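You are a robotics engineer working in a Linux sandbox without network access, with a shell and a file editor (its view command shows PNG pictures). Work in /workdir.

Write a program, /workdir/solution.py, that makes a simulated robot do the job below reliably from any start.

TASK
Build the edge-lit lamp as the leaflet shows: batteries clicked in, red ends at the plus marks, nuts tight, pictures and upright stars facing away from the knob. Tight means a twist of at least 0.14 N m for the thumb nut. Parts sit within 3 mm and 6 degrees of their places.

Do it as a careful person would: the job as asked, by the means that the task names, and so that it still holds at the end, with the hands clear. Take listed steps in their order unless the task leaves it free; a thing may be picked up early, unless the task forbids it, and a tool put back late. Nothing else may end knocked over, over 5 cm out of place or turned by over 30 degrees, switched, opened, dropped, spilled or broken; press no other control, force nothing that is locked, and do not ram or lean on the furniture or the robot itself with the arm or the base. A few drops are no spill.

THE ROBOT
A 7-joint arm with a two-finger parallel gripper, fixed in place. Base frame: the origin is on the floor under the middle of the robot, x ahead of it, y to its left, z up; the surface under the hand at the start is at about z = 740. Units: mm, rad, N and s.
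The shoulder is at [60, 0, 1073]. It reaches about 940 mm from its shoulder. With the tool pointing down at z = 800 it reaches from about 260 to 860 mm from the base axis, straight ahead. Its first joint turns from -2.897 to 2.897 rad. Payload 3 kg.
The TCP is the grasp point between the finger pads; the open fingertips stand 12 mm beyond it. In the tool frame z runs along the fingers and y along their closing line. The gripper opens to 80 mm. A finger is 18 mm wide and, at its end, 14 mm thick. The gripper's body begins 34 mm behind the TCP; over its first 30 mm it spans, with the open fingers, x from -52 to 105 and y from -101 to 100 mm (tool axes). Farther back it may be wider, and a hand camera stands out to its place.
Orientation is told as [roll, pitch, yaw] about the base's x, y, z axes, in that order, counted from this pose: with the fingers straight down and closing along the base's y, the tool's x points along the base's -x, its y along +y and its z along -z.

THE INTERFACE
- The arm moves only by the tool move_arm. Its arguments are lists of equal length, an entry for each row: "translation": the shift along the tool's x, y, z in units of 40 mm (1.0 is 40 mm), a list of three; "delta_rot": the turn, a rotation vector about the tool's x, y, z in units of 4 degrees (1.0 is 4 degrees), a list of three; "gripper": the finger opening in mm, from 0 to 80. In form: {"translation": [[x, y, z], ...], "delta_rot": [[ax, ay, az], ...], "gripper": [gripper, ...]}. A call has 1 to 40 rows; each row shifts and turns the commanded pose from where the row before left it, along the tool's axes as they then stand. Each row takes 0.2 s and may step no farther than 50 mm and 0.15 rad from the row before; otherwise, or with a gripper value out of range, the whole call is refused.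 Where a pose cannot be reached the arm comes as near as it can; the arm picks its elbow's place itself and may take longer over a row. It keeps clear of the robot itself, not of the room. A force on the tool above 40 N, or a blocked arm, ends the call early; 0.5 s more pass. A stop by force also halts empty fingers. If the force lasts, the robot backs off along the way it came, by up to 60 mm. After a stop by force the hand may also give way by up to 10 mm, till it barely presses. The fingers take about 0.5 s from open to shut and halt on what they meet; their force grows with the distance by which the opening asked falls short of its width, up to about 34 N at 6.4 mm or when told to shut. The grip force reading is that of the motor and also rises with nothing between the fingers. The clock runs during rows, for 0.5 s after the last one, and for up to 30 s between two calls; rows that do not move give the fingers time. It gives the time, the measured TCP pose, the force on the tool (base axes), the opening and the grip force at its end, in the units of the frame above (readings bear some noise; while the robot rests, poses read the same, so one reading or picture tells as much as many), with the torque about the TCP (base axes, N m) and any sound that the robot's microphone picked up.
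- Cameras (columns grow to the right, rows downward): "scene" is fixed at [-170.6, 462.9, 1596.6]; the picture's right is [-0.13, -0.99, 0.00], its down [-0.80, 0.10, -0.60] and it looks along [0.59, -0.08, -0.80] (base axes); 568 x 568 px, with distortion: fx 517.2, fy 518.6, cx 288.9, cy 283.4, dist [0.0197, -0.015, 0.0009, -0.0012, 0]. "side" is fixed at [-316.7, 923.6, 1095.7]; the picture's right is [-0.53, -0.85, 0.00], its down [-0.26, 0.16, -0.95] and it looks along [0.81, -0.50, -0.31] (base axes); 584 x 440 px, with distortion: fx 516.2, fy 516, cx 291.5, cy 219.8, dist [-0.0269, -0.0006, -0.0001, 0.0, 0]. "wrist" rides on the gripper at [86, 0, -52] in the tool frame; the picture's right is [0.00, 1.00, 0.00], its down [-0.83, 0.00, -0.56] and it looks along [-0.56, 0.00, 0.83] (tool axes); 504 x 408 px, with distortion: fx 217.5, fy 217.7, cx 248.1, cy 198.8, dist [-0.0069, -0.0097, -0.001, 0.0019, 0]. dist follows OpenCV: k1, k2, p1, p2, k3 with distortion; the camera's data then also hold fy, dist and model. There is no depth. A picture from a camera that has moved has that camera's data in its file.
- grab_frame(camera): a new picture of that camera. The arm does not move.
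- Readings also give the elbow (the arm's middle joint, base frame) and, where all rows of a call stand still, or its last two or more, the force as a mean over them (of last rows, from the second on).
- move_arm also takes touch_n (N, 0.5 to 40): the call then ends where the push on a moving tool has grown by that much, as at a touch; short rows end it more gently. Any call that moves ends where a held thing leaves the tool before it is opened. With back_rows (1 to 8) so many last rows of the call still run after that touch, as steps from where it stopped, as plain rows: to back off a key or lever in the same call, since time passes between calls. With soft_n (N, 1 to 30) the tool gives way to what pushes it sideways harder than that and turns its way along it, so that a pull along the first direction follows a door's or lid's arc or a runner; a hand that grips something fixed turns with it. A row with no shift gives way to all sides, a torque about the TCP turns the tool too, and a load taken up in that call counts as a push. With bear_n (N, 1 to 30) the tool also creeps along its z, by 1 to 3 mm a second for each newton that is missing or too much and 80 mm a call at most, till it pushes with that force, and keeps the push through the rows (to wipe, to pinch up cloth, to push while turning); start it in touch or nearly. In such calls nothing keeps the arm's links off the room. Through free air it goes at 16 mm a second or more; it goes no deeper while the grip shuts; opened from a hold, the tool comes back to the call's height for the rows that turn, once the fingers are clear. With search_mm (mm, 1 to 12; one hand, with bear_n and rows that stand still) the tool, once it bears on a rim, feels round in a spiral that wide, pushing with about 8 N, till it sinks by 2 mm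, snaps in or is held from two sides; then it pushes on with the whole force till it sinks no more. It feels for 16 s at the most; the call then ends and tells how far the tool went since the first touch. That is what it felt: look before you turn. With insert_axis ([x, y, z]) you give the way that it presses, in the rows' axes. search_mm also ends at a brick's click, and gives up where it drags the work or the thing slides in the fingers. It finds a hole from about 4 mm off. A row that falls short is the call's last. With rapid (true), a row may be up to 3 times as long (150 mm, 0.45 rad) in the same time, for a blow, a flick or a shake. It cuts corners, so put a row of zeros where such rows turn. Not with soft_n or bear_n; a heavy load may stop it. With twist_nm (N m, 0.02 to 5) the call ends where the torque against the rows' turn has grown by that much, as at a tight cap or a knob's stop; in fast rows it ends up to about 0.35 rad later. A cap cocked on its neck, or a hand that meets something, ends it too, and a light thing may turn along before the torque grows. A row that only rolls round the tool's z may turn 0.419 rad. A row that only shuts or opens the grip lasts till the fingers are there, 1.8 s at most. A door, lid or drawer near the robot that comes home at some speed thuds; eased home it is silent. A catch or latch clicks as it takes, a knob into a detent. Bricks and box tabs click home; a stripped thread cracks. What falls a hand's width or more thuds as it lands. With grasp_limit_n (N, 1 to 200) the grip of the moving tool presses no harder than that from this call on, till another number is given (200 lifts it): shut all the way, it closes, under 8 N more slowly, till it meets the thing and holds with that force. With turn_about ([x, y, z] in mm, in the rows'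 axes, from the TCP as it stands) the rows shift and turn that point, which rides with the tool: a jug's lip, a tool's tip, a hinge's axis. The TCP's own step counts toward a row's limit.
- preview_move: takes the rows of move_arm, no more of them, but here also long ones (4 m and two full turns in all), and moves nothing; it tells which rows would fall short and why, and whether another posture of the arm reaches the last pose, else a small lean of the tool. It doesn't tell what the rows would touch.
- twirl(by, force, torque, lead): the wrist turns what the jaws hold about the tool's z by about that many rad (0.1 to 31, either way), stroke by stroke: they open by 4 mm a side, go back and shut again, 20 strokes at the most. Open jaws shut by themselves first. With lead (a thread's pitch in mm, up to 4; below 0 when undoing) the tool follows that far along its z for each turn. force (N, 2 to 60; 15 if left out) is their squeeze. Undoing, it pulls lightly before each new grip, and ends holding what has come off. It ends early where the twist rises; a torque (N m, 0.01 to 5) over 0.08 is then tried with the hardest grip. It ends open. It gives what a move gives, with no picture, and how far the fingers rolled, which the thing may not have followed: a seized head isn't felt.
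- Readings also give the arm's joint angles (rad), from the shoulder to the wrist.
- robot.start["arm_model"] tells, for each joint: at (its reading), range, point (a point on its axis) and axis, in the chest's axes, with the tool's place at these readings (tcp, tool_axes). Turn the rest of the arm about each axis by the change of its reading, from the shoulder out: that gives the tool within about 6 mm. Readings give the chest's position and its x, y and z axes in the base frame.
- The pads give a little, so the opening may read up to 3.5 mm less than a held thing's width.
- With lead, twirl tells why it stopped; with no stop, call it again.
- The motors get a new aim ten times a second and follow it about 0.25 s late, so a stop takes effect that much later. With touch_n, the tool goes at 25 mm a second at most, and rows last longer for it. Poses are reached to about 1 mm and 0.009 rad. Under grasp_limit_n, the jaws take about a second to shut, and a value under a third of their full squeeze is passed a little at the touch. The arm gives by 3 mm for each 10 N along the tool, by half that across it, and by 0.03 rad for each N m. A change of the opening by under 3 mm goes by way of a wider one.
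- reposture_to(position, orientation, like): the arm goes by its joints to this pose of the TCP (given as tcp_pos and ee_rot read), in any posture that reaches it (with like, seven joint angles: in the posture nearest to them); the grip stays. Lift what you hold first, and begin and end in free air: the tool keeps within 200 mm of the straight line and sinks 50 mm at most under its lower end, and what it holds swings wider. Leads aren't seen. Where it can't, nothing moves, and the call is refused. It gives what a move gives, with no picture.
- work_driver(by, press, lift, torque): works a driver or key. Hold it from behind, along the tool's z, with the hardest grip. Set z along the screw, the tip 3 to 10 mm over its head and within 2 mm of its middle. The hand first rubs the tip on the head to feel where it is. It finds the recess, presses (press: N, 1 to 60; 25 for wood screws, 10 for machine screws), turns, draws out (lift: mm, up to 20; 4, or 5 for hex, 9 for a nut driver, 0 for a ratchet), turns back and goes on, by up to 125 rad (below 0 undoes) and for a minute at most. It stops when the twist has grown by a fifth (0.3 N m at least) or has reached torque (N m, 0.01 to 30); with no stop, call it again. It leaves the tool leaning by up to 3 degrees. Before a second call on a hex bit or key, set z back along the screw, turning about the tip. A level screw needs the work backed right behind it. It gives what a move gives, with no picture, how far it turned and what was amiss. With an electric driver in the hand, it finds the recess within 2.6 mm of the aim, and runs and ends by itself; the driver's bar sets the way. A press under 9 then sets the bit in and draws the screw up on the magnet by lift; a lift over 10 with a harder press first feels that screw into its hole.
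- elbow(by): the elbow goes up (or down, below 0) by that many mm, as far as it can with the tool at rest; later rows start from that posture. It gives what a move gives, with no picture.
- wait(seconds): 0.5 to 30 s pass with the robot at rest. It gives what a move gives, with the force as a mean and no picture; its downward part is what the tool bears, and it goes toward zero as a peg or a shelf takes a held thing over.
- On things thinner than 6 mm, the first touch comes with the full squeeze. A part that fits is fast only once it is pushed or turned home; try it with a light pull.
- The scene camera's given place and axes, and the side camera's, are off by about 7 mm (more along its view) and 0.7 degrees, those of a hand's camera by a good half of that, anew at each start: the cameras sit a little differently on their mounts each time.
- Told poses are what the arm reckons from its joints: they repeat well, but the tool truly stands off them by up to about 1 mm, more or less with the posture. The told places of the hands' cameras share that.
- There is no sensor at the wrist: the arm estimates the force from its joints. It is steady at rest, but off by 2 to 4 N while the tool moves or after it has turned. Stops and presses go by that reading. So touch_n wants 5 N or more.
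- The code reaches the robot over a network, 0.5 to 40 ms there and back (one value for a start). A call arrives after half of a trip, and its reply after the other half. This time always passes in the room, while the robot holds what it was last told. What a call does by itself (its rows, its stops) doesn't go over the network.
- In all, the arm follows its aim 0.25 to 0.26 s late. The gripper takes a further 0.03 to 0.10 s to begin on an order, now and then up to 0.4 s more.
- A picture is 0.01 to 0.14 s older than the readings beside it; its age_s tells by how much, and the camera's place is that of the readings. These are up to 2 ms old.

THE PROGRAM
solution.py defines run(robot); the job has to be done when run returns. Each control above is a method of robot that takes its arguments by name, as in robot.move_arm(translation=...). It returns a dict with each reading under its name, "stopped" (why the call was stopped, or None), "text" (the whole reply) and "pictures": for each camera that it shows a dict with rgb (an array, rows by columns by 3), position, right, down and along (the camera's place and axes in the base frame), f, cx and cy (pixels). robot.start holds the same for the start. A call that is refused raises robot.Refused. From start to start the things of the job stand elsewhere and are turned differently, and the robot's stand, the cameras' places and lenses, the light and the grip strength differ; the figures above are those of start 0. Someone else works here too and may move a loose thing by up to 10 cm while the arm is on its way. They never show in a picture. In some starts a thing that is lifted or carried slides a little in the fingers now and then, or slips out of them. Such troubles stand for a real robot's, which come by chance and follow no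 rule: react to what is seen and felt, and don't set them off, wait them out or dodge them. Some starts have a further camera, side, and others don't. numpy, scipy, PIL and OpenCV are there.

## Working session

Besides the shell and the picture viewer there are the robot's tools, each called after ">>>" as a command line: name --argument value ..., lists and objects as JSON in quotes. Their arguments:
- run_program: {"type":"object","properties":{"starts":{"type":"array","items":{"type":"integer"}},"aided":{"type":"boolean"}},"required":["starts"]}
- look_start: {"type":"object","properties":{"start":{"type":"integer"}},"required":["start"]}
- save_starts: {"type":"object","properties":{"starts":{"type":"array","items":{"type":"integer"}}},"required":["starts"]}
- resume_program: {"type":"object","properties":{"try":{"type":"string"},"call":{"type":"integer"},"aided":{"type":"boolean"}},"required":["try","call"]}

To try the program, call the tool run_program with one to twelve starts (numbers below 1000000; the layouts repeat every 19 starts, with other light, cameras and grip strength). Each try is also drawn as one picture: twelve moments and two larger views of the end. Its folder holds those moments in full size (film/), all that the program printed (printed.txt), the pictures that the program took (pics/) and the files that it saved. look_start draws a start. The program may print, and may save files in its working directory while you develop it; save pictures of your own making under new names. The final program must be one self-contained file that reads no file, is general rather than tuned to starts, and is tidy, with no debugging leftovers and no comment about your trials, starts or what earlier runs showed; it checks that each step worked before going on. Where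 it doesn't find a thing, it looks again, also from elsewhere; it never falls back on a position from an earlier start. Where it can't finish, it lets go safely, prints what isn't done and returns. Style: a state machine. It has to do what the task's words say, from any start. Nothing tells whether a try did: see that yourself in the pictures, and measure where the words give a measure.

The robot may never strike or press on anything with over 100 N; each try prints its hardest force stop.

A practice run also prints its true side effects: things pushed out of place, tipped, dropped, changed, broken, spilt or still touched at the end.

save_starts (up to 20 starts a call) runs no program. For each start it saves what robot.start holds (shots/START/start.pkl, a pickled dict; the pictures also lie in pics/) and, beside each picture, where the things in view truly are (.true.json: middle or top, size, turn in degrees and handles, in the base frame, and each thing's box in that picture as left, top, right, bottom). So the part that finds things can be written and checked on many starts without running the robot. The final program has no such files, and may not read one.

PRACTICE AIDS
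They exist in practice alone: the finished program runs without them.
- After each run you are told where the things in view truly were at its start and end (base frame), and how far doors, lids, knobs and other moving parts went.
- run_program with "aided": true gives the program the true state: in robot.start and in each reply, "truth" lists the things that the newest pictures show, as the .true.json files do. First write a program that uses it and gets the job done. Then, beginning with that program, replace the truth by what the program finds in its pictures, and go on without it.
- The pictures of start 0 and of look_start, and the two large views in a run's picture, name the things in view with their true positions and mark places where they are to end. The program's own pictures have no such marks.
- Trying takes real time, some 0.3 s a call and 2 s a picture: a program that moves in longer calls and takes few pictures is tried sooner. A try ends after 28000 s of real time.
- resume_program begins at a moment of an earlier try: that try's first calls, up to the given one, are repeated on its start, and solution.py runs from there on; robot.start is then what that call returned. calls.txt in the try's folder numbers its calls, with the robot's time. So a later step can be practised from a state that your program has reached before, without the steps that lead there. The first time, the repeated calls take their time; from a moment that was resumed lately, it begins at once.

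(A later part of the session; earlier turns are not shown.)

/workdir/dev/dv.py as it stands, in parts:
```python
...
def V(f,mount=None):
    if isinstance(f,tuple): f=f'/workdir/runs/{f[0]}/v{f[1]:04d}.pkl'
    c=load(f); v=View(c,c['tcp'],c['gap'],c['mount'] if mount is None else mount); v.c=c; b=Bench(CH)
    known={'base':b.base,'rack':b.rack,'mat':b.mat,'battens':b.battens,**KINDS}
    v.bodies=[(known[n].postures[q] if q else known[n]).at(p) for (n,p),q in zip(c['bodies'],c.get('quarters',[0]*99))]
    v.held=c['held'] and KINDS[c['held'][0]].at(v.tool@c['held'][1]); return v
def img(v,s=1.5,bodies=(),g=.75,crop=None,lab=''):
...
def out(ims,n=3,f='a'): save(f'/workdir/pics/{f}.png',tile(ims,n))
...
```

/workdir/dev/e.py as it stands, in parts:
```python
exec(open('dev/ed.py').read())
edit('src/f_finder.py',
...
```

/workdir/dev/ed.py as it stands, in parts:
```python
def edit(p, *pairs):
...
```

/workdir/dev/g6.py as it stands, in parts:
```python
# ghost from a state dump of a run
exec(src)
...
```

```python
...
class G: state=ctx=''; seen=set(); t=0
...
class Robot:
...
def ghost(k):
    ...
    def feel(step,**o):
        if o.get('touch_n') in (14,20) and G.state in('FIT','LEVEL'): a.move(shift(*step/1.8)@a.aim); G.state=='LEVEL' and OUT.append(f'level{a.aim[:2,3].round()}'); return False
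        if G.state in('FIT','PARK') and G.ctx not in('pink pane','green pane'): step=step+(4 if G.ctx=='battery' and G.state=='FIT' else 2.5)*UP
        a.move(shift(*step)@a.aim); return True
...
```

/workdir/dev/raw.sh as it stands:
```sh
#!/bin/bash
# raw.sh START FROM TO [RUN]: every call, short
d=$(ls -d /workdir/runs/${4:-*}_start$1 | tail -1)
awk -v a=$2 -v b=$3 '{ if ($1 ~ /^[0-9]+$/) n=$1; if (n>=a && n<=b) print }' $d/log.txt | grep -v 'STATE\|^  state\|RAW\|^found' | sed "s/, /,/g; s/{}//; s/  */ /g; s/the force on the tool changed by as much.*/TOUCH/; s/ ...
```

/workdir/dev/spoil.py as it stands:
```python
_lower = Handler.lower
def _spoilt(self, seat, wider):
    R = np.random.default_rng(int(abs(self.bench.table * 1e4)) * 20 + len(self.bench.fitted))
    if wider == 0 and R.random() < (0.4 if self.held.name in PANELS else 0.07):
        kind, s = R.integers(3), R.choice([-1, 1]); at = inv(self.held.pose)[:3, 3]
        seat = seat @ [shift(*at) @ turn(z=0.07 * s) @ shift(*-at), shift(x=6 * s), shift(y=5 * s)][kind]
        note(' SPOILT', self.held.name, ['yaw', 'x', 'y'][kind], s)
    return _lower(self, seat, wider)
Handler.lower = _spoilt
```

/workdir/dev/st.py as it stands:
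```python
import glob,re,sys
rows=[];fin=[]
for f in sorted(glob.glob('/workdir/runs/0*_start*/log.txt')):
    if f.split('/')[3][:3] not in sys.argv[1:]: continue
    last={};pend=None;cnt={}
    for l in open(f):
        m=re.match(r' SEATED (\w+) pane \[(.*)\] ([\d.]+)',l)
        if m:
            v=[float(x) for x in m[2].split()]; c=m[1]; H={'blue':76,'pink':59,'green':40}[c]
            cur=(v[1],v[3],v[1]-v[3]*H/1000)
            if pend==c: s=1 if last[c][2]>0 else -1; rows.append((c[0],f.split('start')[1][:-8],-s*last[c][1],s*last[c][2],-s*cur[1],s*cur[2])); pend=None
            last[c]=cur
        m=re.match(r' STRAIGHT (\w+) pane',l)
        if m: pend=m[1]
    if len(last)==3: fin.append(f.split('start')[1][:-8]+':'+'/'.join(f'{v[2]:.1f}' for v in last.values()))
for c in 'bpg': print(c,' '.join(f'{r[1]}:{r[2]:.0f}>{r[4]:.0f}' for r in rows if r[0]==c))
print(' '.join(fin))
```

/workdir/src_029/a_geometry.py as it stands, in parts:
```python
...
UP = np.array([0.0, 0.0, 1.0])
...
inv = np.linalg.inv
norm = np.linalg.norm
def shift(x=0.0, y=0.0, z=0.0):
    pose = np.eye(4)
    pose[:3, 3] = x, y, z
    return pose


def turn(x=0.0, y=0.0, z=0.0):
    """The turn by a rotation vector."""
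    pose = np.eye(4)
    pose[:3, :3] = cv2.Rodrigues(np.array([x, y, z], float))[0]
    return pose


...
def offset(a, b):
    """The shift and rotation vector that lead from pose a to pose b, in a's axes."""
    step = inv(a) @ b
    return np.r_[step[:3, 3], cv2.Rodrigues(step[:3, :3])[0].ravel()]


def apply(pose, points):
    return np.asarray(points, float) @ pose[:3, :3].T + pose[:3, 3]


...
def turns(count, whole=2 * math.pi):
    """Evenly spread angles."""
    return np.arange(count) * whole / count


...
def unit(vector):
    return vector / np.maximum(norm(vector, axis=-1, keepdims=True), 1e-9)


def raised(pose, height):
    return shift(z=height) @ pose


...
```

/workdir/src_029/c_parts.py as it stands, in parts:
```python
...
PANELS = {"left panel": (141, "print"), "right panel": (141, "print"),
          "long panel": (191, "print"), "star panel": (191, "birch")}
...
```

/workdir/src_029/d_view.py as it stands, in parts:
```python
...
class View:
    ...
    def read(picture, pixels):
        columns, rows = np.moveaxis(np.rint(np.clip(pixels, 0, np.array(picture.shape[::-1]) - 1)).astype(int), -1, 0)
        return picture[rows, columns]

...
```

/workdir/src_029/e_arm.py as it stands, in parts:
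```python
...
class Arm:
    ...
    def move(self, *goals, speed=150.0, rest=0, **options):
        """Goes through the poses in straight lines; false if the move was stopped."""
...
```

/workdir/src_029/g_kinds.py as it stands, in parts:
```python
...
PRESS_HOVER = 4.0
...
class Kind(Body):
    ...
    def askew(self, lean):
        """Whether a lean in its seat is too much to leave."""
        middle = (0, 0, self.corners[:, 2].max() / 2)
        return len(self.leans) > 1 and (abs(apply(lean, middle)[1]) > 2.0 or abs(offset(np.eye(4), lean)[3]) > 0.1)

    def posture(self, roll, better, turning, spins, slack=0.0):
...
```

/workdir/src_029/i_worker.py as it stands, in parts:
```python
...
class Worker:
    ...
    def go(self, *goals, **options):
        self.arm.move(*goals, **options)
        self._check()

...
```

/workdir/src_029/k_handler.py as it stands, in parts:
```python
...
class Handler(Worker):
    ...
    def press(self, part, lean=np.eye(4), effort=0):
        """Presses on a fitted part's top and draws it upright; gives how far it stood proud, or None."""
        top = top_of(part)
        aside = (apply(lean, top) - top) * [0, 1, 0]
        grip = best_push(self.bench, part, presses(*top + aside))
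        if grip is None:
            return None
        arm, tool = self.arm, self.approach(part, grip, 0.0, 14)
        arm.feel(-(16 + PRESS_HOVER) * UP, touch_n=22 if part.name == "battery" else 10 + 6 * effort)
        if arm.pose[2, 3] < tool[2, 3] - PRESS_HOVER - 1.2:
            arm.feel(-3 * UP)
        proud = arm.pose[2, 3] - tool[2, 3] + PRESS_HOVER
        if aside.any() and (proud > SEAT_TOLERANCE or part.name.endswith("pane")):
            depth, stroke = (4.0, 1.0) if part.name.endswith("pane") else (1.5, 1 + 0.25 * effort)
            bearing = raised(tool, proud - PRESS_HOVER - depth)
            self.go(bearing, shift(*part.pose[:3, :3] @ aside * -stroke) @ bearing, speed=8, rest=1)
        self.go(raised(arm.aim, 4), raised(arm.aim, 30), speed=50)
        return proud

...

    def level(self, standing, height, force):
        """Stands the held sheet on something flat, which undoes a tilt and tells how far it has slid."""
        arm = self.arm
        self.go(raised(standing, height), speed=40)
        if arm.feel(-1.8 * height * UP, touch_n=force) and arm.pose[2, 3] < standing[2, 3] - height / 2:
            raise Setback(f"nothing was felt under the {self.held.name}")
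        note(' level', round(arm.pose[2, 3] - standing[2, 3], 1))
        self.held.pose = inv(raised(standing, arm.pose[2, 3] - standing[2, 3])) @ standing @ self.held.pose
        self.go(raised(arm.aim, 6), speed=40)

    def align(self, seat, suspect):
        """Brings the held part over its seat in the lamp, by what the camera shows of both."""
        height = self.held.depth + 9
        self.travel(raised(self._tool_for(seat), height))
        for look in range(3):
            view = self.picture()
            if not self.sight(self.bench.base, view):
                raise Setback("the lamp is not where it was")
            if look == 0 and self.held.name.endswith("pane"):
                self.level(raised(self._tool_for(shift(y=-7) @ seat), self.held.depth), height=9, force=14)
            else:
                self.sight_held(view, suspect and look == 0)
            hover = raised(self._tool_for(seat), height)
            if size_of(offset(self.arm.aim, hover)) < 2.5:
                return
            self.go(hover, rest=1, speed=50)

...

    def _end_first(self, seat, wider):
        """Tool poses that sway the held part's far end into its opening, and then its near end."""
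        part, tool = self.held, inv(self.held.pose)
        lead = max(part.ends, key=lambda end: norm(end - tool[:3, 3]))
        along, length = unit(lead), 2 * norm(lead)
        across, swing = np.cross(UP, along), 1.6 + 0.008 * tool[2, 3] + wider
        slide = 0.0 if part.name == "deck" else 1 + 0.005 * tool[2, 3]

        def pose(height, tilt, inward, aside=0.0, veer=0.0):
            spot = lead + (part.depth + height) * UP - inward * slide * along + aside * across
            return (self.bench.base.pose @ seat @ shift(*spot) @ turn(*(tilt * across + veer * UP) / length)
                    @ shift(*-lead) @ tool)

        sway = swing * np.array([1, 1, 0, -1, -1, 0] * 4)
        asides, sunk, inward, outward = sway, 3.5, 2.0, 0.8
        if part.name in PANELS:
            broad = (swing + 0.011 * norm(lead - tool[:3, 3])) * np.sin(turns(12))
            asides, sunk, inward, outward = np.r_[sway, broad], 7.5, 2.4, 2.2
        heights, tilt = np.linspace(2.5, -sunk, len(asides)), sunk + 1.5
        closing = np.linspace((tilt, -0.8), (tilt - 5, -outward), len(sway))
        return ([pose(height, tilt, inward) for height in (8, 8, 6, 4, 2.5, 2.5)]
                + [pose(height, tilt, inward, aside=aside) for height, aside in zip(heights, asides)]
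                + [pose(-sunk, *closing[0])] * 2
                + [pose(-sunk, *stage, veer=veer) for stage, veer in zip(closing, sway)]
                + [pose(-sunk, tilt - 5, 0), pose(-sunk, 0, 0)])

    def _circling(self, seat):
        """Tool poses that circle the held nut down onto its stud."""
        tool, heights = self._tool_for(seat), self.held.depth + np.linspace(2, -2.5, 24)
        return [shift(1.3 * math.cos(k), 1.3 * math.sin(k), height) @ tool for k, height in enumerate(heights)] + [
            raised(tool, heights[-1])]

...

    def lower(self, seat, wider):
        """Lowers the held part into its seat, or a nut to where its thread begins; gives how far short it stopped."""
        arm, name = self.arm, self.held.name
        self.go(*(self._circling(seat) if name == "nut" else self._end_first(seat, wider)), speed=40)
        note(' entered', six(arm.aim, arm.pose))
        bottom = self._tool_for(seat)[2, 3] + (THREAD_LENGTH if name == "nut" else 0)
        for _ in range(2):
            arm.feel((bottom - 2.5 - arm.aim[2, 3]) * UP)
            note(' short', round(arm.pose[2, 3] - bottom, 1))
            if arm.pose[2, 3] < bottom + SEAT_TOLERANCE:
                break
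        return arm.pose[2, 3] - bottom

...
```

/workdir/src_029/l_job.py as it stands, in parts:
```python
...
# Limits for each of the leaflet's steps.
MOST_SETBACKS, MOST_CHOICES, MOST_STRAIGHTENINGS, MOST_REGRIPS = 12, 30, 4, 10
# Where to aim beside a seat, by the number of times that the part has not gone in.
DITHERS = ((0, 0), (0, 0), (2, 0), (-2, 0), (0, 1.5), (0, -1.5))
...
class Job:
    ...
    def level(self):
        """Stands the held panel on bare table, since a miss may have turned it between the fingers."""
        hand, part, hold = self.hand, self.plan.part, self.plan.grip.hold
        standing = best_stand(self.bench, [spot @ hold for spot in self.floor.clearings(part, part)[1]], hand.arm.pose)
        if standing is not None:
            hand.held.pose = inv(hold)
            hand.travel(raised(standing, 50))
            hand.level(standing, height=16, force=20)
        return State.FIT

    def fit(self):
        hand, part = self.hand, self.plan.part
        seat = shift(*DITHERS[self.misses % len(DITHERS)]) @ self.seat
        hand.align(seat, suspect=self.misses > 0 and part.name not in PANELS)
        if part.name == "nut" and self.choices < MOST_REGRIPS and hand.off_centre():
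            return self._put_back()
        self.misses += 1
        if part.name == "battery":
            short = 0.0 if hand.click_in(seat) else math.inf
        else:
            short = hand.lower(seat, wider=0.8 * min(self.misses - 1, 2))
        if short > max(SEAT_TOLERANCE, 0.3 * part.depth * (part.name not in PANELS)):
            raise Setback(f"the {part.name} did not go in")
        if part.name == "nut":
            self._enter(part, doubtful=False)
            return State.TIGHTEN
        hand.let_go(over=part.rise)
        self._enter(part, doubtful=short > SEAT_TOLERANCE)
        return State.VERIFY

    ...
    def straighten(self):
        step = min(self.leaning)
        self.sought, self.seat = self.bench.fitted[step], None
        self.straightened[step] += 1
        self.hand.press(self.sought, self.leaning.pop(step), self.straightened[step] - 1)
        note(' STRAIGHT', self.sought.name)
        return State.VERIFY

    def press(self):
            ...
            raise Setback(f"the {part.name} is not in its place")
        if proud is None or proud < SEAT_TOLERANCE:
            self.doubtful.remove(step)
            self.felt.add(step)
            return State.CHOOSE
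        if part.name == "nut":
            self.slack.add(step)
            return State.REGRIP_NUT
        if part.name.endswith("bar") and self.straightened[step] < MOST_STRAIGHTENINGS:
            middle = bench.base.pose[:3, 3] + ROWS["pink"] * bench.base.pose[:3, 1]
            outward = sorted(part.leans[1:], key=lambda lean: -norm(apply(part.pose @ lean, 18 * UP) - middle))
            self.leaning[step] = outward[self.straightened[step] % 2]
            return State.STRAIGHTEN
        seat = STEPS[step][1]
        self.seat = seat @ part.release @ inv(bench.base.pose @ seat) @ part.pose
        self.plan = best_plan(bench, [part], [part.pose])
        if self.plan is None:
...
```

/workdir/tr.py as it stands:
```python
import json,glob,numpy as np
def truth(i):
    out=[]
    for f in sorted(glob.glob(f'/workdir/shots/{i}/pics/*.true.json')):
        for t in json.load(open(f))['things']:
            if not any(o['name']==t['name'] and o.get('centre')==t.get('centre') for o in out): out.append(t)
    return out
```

```bash
cd /workdir; cat > /tmp/e4.py <<'EOF'
exec(open('dev/ed.py').read())
edit('src/k_handler.py',
('''        """Presses on a fitted part's top and draws it upright; gives how far it stood proud, or None."""
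''','''        """Presses on a fitted part's top and draws it upright; gives how far it stood proud, or None.

        A pane is drawn past upright and back, so that its foot slides to the middle of the groove.
        """
'''),
('''            depth, stroke = (4.0, 1.0) if part.name.endswith("pane") else (1.5, 1 + 0.25 * effort)
            bearing = raised(tool, proud - PRESS_HOVER - depth)
            self.go(bearing, shift(*part.pose[:3, :3] @ aside * -stroke) @ bearing, speed=8, rest=1)
''','''            depth, excesses = (4.0, (5 + effort, 1 + 0.7 * effort)) if part.name.endswith("pane") else (1.5, [1.3 * effort])
            way, bearing = part.pose[:3, :3] @ -aside, raised(tool, proud - PRESS_HOVER - depth)
            self.go(bearing, *(shift(*way + excess * unit(way)) @ bearing for excess in excesses), speed=8, rest=1)
'''),
('''    def level(self, standing, height, force):''','''    def level(self, standing, height, depth, force):'''),
('''        if arm.feel(-1.8 * height * UP, touch_n=force) and arm.pose[2, 3] < standing[2, 3] - height / 2:
''','''        if arm.feel(-(height + depth) * UP, touch_n=force) and arm.pose[2, 3] < arm.aim[2, 3] + 3:
'''),
('height=9, force=14)','height=9, depth=7, force=14)'))
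edit('src/g_kinds.py',
('''        middle = (0, 0, self.corners[:, 2].max() / 2)
        return len(self.leans) > 1 and (abs(apply(lean, middle)[1]) > 2.0 or abs(offset(np.eye(4), lean)[3]) > 0.1)
''','''        aside, roll = apply(lean, (0, 0, self.corners[:, 2].max() / 2))[1], offset(np.eye(4), lean)[3]
        return len(self.leans) > 1 and (abs(aside) > 2.0 or abs(roll) > (0.035 if self.name.endswith("pane") else 0.1))
'''))
edit('src/l_job.py',
('MOST_SETBACKS, MOST_CHOICES, MOST_STRAIGHTENINGS, MOST_REGRIPS = 12, 30, 4, 10\n','MOST_SETBACKS, MOST_CHOICES, MOST_STRAIGHTENINGS, MOST_REGRIPS = 12, 30, 12, 10\n# A part that is straightened again is pressed and drawn with more effort, in so many grades.\nEFFORTS = 4\n'),
('''        self.straightened[step] += 1
        self.hand.press(self.sought, self.leaning.pop(step), self.straightened[step] - 1)
''','''        self.straightened[step] += 1
        self.hand.press(self.sought, self.leaning.pop(step), (self.straightened[step] - 1) % EFFORTS)
'''),
('''part.name.endswith("bar") and self.straightened[step] < MOST_STRAIGHTENINGS:''','''part.name.endswith("bar") and self.straightened[step] < EFFORTS:'''),
('height=16, force=20)','height=16, depth=23, force=20)'))
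edit('dev/ghost.py',("a.move(shift(*step/1.8)@a.aim)","a.move(shift(z=-9 if G.state=='FIT' else -16)@a.aim)"))
EOF
python /tmp/e4.py
awk '{ if ($1 ~ /^[0-9]+$/) n=$1 } /^STEP 15/{p=1} p && /^STEP|SPOILT|level| held|short|entered/{print n":"$0}' runs/029_start100/log.txt | sed 's/ skew.*//; s/\. / /g; s/  */ /g' | head -22 | cut -c1-100; for s in 97 98 99 100 101 103 105 108 110 112 115 121; do echo -n "$s: "; awk '/^STEP/{p=($0 ~ /panel/); if(p) printf "| %s ", substr($3,1,2)} /SPOILT/{printf "*%s%s%s ", p?"":$2, $(NF-1),$NF} p && /short/{if($2!=l) printf "%s ", $2; l=$2} p&&/ level/{printf "L%s ", $2}' runs/029_start$s/log.txt; echo; done
```

```text
517:STEP 15 blue pane cost 0.6 grip [ 0 0 142.] [ 0.52 -0 -0.85] 0.9
531: level 0.4
534: held [ 0.5 0.1 0.1 1.6 -0.5 -0.5] 0.97
534: SPOILT blue pane x 1
536: entered [ 2.1 -0.4 -1.7 -2.8 9.5 -1.4]
537: short 25.5
538: short 25.5
548: level 1.5
551: held [ 0.6 0 0.1 1.5 -0.5 -0.4] 0.97
553: entered [ 0.8 0.1 0.4 -3.9 9 4.2]
554: short 22.9
555: short 23.1
566: level 1.2
569: held [ 0.7 0.1 0.1 1.3 -0.3 -0.1] 0.99
571: entered [ 0.6 -0.1 1.3 3.2 -1.3 -2.1]
572: short 22.4
573: short 22.4
584: level -0.2
587: held [ 0 0.1 0.1 1.6 -0.8 -1 ] 0.96
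589: entered [ 1.2 0.3 0.1 3.5 2.9 -1 ]
590: short 22.5
591: short 22.3
97: | lo 0.3 | le *yaw-1 33.8 33.7 L0.4 0.5 | ri *y1 34.3 L0.1 0.2 | st *yaw-1 -0.1 *nutx-1 
98: *bluex1 | lo 0.2 | le 0.4 | ri | st 11.7 0.8 *greeny1 
99: *blueyaw1 | lo 0.4 | le 0.0 | ri 0.3 | st -0.5 
100: | lo *y-1 33.5 33.3 L-1.0 0.0 | le *y-1 33.5 L-0.6 -0.0 | ri 0.3 | st *yaw1 *bluex1 
101: | lo | le *x1 20.8 19.1 L-0.5 -0.1 | ri | st 0.2 
103: *blueyaw1 | lo 0.4 | le 0.2 | ri 0.4 | st 0.1 
105: *blueyaw1 | lo 1.8 L2.9 0.2 | le -0.3 | ri 0.2 | st -0.0 
108: | lo *yaw1 0.1 | le *y1 36.0 L2.2 0.3 | ri *yaw-1 33.6 33.4 L-0.8 0.3 | st 0.1 
110: | lo -0.3 | le *yaw1 33.4 L0.3 0.1 | ri 0.0 | st 
112: *blueyaw1 | lo | le 0.5 | ri 0.1 | st 0.8 
115: | lo *x1 29.5 29.7 L-0.8 0.2 | le | ri *x-1 22.4 22.3 L-0.7 0.5 | st 0.2 *nutx-1 
121: | lo 0.3 | le *y1 33.3 L0.6 0.2 | ri *x-1 21.4 21.5 L-2.3 0.5 | st *x-1 33.9 
```

```bash
cd /workdir; cat dev/s4.py | head -20 | cut -c1-220; awk '{ if ($1 ~ /^[0-9]+$/) n=$1 } n>591 && /level|short/{printf "%s ", $2}' runs/029_start100/log.txt; echo; dev/raw.sh 100 534 537 029 | grep -v picture | cut -c1-120; ls runs/029_start100/v05[3-5]*
```

```text
exec(open('/workdir/dev/dv.py').read())
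ims=[]
for a in sys.argv[1:]:
    r,n=a.split(':'); v=V((f'027_start{r}',int(n))); base=v.bodies[0]
    base=base.at(measure(base,[v],v.bodies[1:]+[v.held],STANDING)[0]); h=v.held.at(measure(v.held,[v],v.bodies,FIRMLY_HELD,(6,3,2),v.tool)[0])
    ims.append(img(v,2.2,[base,h],g=.6,crop=(130,40,360,408),lab=a))
out(ims,len(ims))
0.4 22.1 21.8 0.2 22.1 22.1 0.1 21.8 21.6 -0.0 21.5 21.6 0.6 21.4 21.5 0.5 20.2 20.3 -0.4 21.0 21.1 -0.2 21.0 20.8 0.7 20.3 20.3 
 seen deck [-0.3 0. 0.3 -0.5 0.3 -0.8] 0.97
 held [ 0.5 0.1 0.1 1.6 -0.5 -0.5] 0.97
 SPOILT blue pane x 1
 535 m 40 [564.4,481.5,932.9] [-0.002,0.522,2.415] F[-1.6,0.6,3.8] g3.6/40.6 
 536 m 19 [561.3,485.7,930.7] [0.005,0.56,2.398] F[2.5,-1.1,4.9] g3.6/39.4 
 entered [ 2.1 -0.4 -1.7 -2.8 9.5 -1.4]
 537 m 15 {8.0} [560.7,486.4,929.9] [0.005,0.56,2.396] F[-2.0,-1.0,1.3] g3.6/40.1 @ 5:TOUCH
 short 25.5
runs/029_start100/v0534.pkl
runs/029_start100/v0542.pkl
runs/029_start100/v0546.pkl
runs/029_start100/v0551.pkl
```

```bash
cd /workdir; cat > /tmp/p.py <<'EOF'
exec(open('/workdir/dev/dv.py').read())
ims=[]
for n in (534,551,587):
    v=V(('029_start100',n)); ims.append(img(v,2.0,[v.held],g=.8,crop=(190,60,310,408),lab=str(n)))
    ims.append(img(v,2.0,[],g=.8,crop=(190,60,310,408),lab=str(n)))
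out(ims,len(ims))
EOF
python /tmp/p.py
```

```text
(no output)
```

View /workdir/pics/a.png

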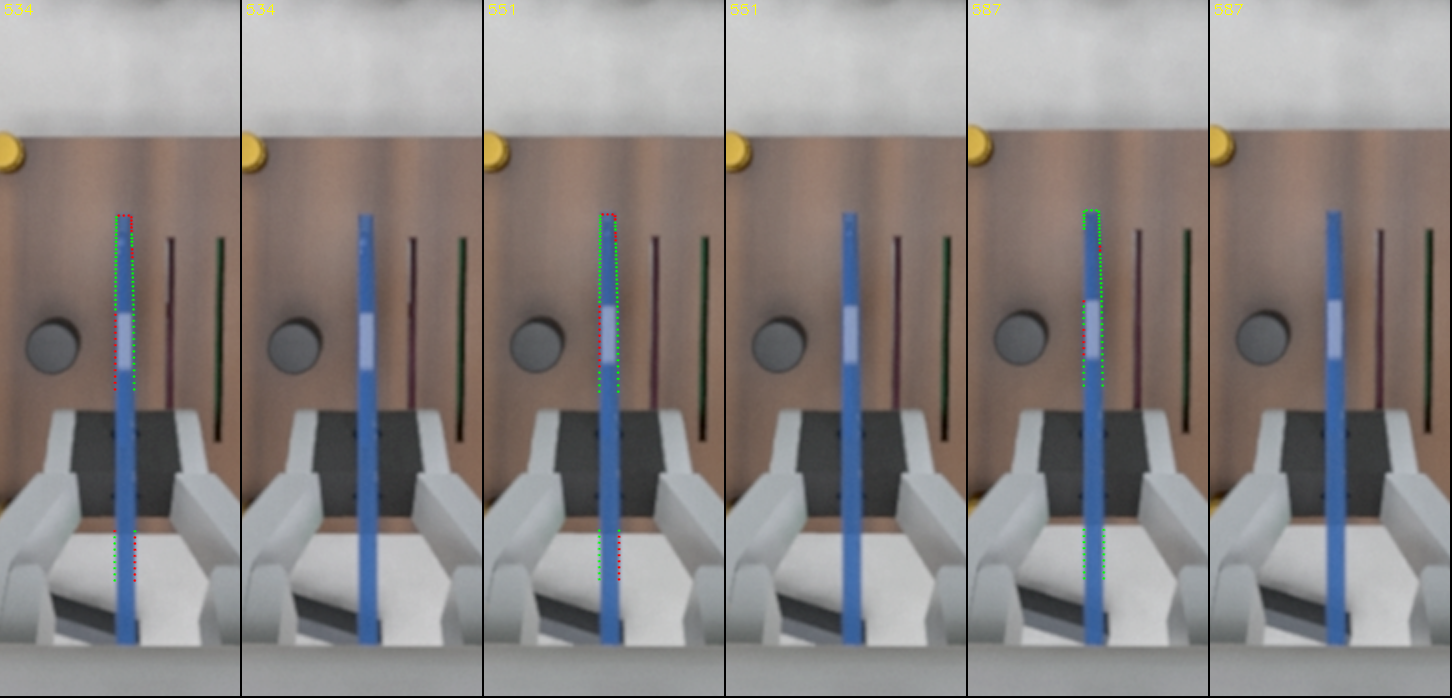

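```bash
cd /workdir; cat > /tmp/e5.py <<'EOF'
exec(open('dev/ed.py').read())
s=open('src/k_handler.py').read()
i=s.index('    def _end_first('); j=s.index('    def _circling(')
s=s[:i]+'''    def _end_first(self, seat, misses):
        """Tool poses that sway one end of the held part into its opening, push it to the stop, and sway in the other.

        A miss can turn a pane between the fingers, so it is then pushed much farther, with its ends leading by turns.
        """
        part, tool = self.held, inv(self.held.pose)
        lead = max(part.ends, key=lambda end: norm(end - tool[:3, 3]))
        swing = 1.6 + 0.008 * tool[2, 3] + 0.8 * min(misses, 2)
        sway = asides = swing * np.array([1, 1, 0, -1, -1, 0] * 4)
        # The leading end's height, the other end's height above that, and the shift inward, before and after.
        before, after = (-3.5, 5, -0.8), (-3.5, 0, -0.8)
        if part.name in PANELS:
            before, after = (-7.5, 9, -0.8), (-7.5, 4, -2.2)
            asides = np.r_[sway, min(4.0, swing + 0.011 * norm(lead - tool[:3, 3])) * np.sin(turns(12))]
        elif part.name.endswith("pane") and misses:
            before, after, lead = (-3.5, 5, -6), (-12, 0, -6), lead if misses % 2 else -lead
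        along, length = unit(lead), 2 * norm(lead)
        across, slide = np.cross(UP, along), 0.0 if part.name == "deck" else 1 + 0.005 * tool[2, 3]

        def pose(height, tilt=before[1], inward=2.0 + 0.4 * (part.name in PANELS), aside=0.0, veer=0.0):
            spot = lead + (part.depth + height) * UP - inward * slide * along + aside * across
            return (self.bench.base.pose @ seat @ shift(*spot) @ turn(*(tilt * across + veer * UP) / length)
                    @ shift(*-lead) @ tool)

        return ([pose(height) for height in (8, 8, 6, 4, 2.5, 2.5)]
                + [pose(height, aside=aside) for height, aside in zip(np.linspace(2.5, before[0], len(asides)), asides)]
                + [pose(*before)] * 2
                + [pose(*stage, veer=veer) for stage, veer in zip(np.linspace(before, after, len(sway)), sway)]
                + [pose(*after[:2], 0), pose(after[0], 0, 0)])

'''+s[j:]
s=s.replace('def lower(self, seat, wider)','def lower(self, seat, misses)').replace('self._end_first(seat, wider)','self._end_first(seat, misses)')
open('src/k_handler.py','w').write(s)
edit('src/l_job.py',('hand.lower(seat, wider=0.8 * min(self.misses - 1, 2))','hand.lower(seat, self.misses - 1)'))
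for f in ('dev/ghost.py','dev/spoil.py'):
    t=open(f).read().replace('wider','misses'); open(f,'w').write(t)
EOF
python /tmp/e5.py
for s in 97 100 108; do awk '/SPOILT (star|long) panel yaw/{p=1} p && /^STEP/{exit} p && /SEATED.*panel|PROUD/' runs/029_start$s/log.txt | sed 's/\. / /g; s/  */ /g' | cut -c1-70; done; n=$(awk '{ if ($1 ~ /^[0-9]+$/) n=$1 } /SETBACK.*slipped/{print n; exit}' runs/029_start105/log.txt); dev/raw.sh 105 $((n-13)) $n 029 | grep -v picture | cut -c1-120
```

```text
 SEATED star panel [ 0 0.2 -0.6 -1.5 6.8 1.1] 0.16
 PROUD star panel 0.2966741634367054
 SEATED star panel [-0.1 -0.7 -0.6 2.6 -0.3 -0 ] 0.17
 PROUD star panel 0.5995827118820216
 SEATED long panel [-0 -1.2 1.3 9.4 6.5 3.2] 0.24
 PROUD long panel 0.8061856632829176
 429 m 4 [526.2,386.6,836.0] [0.007,0.005,-0.244] F[-0.3,-2.7,-4.3] g32.0/0.0 
 430 repo 0 [509.3,523.7,979.3] [-0.004,0.101,0.864] F[-0.4,-3.0,-3.4] g32.0/0.1 
 431 m 2 [509.5,523.4,979.0] [-0.004,0.101,0.86] F[-1.0,-2.8,-1.6] g32.0/0.0 
 seen deck [ 1.4 -0.3 0.4 0.5 -0. 9.3] 1.0
 SEATED nut [-0. -0.3 -0.9 0.2 -0.8 0. ] 0.74
STEP 14 nut PARK cost 1.5 grip [ 0. 0. 18.] [ 0.22 0.38 -0.9 ] 0.5 skew [0. 0. 0.]
 433 repo 0 [403.8,444.2,817.4] [0.003,0.452,-2.102] F[1.7,-1.4,0.0] g32.0/0.1 
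 434 m 3 [403.5,444.2,803.0] [0.003,0.452,-2.103] F[-0.1,-0.9,1.6] g32.0/0.0 
 seen nut [-0.4 -0.8 0. 0.1 0. 7.2] 1.0
 436 m 5 [403.2,444.0,780.1] [0.003,0.452,-2.103] F[0.1,-1.2,0.6] g35.1/0.0 
 437 m 6 {8.0} [403.7,443.7,760.3] [0.002,0.45,-2.103] F[0.8,0.4,0.5] g35.1/0.2 
 438 m 3 {8.0} [403.9,443.6,757.8] [0.003,0.452,-2.103] F[-0.6,1.5,-0.7] g35.1/0.0 
 439 m 2 GRIP [403.9,443.6,757.6] [0.003,0.452,-2.103] F[-0.7,1.4,-0.6] g19.9/34.3 
 440 m 5 [403.6,443.5,792.6] [0.003,0.45,-2.102] F[-1.0,0.3,-1.2] g19.9/34.1 
 441 m 1 [403.5,443.3,818.8] [0.002,0.45,-2.103] F[-0.6,0.6,-1.8] g19.9/34.3 
 442 repo 0 [424.9,379.7,820.2] [0.001,0.449,-2.094] F[-0.1,0.2,0.4] g0.0/27.1 
SETBACK the nut slipped out of the fingers
```

```bash
cd /workdir; for f in runs/0{25,27,29}_start*/log.txt; do awk -v f=$(echo $f | cut -d/ -f2 | sed 's/_start/:/') '/SEATED.*panel/ && $NF<0.56{printf "%s %s %s; ", f, $2, $NF} /PROUD.*panel/{printf "P%.1f; ", $NF}' $f; done | cut -c1-1500; echo; awk '{ if ($1 ~ /^[0-9]+$/) n=$1 } /SPOILT nut/{p=1} p && /^STEP|SETBACK|found|short|rolled|centre|posture/{print n":"$0} /^STEP 15/{exit}' runs/029_start115/log.txt | sed 's/ skew.*//; s/\. / /g; s/  */ /g; s/\.0//g' | head -16 | cut -c1-150
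```

```text
027:102 star 0.37; P0.5; 027:91 long 0.21; P20.2; P20.9; P0.7; 027:94 star 0.52; 027:96 left 0.49; P0.6; 027:96 left 0.52; 029:100 star 0.17; P0.6; 029:108 long 0.24; P0.8; 029:108 long 0.24; 029:108 long 0.25; 029:108 long 0.26; 029:97 star 0.16; P0.3; 

401: short 3.4
402: short 3.4
402:SETBACK the nut did not go in
410: centre [-0.16 05 15.24] [-0.18 05 1.24]
412: short 0.2
412: RAW {'stopped': None, 't': 947.1, 'contact_force': [1.2, -2.7, -5], 'mean force': [1.12, -2.84, -4.81], 'wrist_torque': [0.23, 0.18, -0.16], 'fin
413: 413 t947.1 twir 0 {'by': 10.4, 'force': 60, 'torque': 0.19, 'lead': 0.8} [660.8, 484, 809] [-009, 0, -0.524] F[1.2, -2.7, -5] T[0.23, 0.18, -0.16
414: RAW {'stopped': None, 't': 996.2, 'contact_force': [-1.1, -0.3, 2.3], 'mean force': [-1.13, -0.19, 2.4], 'wrist_torque': [-09, -0.25, 0.13], 'fin
415: 415 t996.2 twir 0 {'by': 10.4, 'force': 60, 'torque': 0.19, 'lead': 0.8} [660.5, 483.8, 805.1] [005, 009, 1.637] F[-1.1, -0.3, 2.3] T[-09, -0.25,
416: RAW {'stopped': None, 't': 1037.1, 'contact_force': [-1.5, 0.7, 1.2], 'mean force': [-1.32, 0.49, 1.11], 'wrist_torque': [-0.15, -04, -07], 'fing
417: 417 t1037.1 twir 0 {'by': 10.4, 'force': 60, 'torque': 0.19, 'lead': 0.8} [661, 483.4, 805] [0, 01, 0.656] F[-1.5, 0.7, 1.2] T[-0.15, -04, -07] g
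418: RAW {'stopped': 'the twist at the wrist rose to the torque asked for', 't': 1074, 'contact_force': [-1.3, -0.4, 1.6], 'mean force': [-1.29, -0.21
419: 419 t1074 twir 0 {'by': 10.4, 'force': 60, 'torque': 0.19, 'lead': 0.8} [659.8, 481.6, 805.7] [002, 018, 133] F[-1.3, -0.4, 1.6] T[-03, -0.18, 07
421: rolled 38.1
426:STEP 13 nut cost 1 grip [ 0 0 15.] [ 0 0 -1.] -1
438: centre [ 0.2 08 14.92] [0.2 08 0.92]
```

```bash
cd /workdir; ls; ls src dev; wc -l src/*.py; cat build.sh final.sh
```

```text
build.sh
dev
final.sh
pics
runs
shots
solution.py
src
src_016
src_020
src_021
src_025
src_027
src_029
src_ctx4
start0
tr.py
dev:
base_model.py
baseviews.pkl
baseviews2.pkl
c1.py
cal0.py
col.py
dv.py
e.py
e1.py
e2.py
e3.py
ed.py
f1.py
f2.py
f3.py
f4.py
f5.py
g2.py
g3.py
g4.py
g5.py
g6.py
g7.py
geo.py
ghost.py
gs.py
h1.py
h2.py
h5.py
h6.py
h7.py
h8.py
hooks.py
k1.py
k2.py
k3.py
k4.py
k5.py
k6.py
l1.py
lay.py
lay2.py
lg.sh
lib0.py
ls.py
m1.py
m2.py
m3.py
m4.py
m5.py
m5b.py
m6.py
m7.py
n.sh
p1.py
pfit.py
q1.py
q2.py
q3.py
q4.py
r1.py
r2.py
r3.py
r4.py
raw.sh
s1.py
s2.py
s3.py
s4.py
spoil.py
st.py
st2.py
sum.sh
t.py
t1.py
t2.py
t3.py
unused.py
v.py
v1.py
x1.py
x11.pkl
x2.py
z.py

src:
a_geometry.py
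b_solids.py
c_parts.py
d_view.py
e_arm.py
f_finder.py
g_kinds.py
h_bench.py
i_worker.py
j_planner.py
k_handler.py
l_job.py
   107 src/a_geometry.py
   104 src/b_solids.py
   103 src/c_parts.py
   203 src/d_view.py
   146 src/e_arm.py
   180 src/f_finder.py
   234 src/g_kinds.py
   159 src/h_bench.py
   146 src/i_worker.py
   237 src/j_planner.py
   323 src/k_handler.py
   438 src/l_job.py
  2380 total
#!/bin/bash
# build.sh FILES... -> solution.py
cd /workdir; cat "$@" > solution.py; python -c "import ast;ast.parse(open('solution.py').read())" && wc -l solution.py
#!/bin/bash
# final.sh -> solution.py without the development lines
cd /workdir; cat src/[a-z]_*.py | grep -v '^ *note(' > ${1:-solution.py}; python -c "import ast;ast.parse(open('${1:-solution.py}').read())" && wc -l ${1:-solution.py}
```

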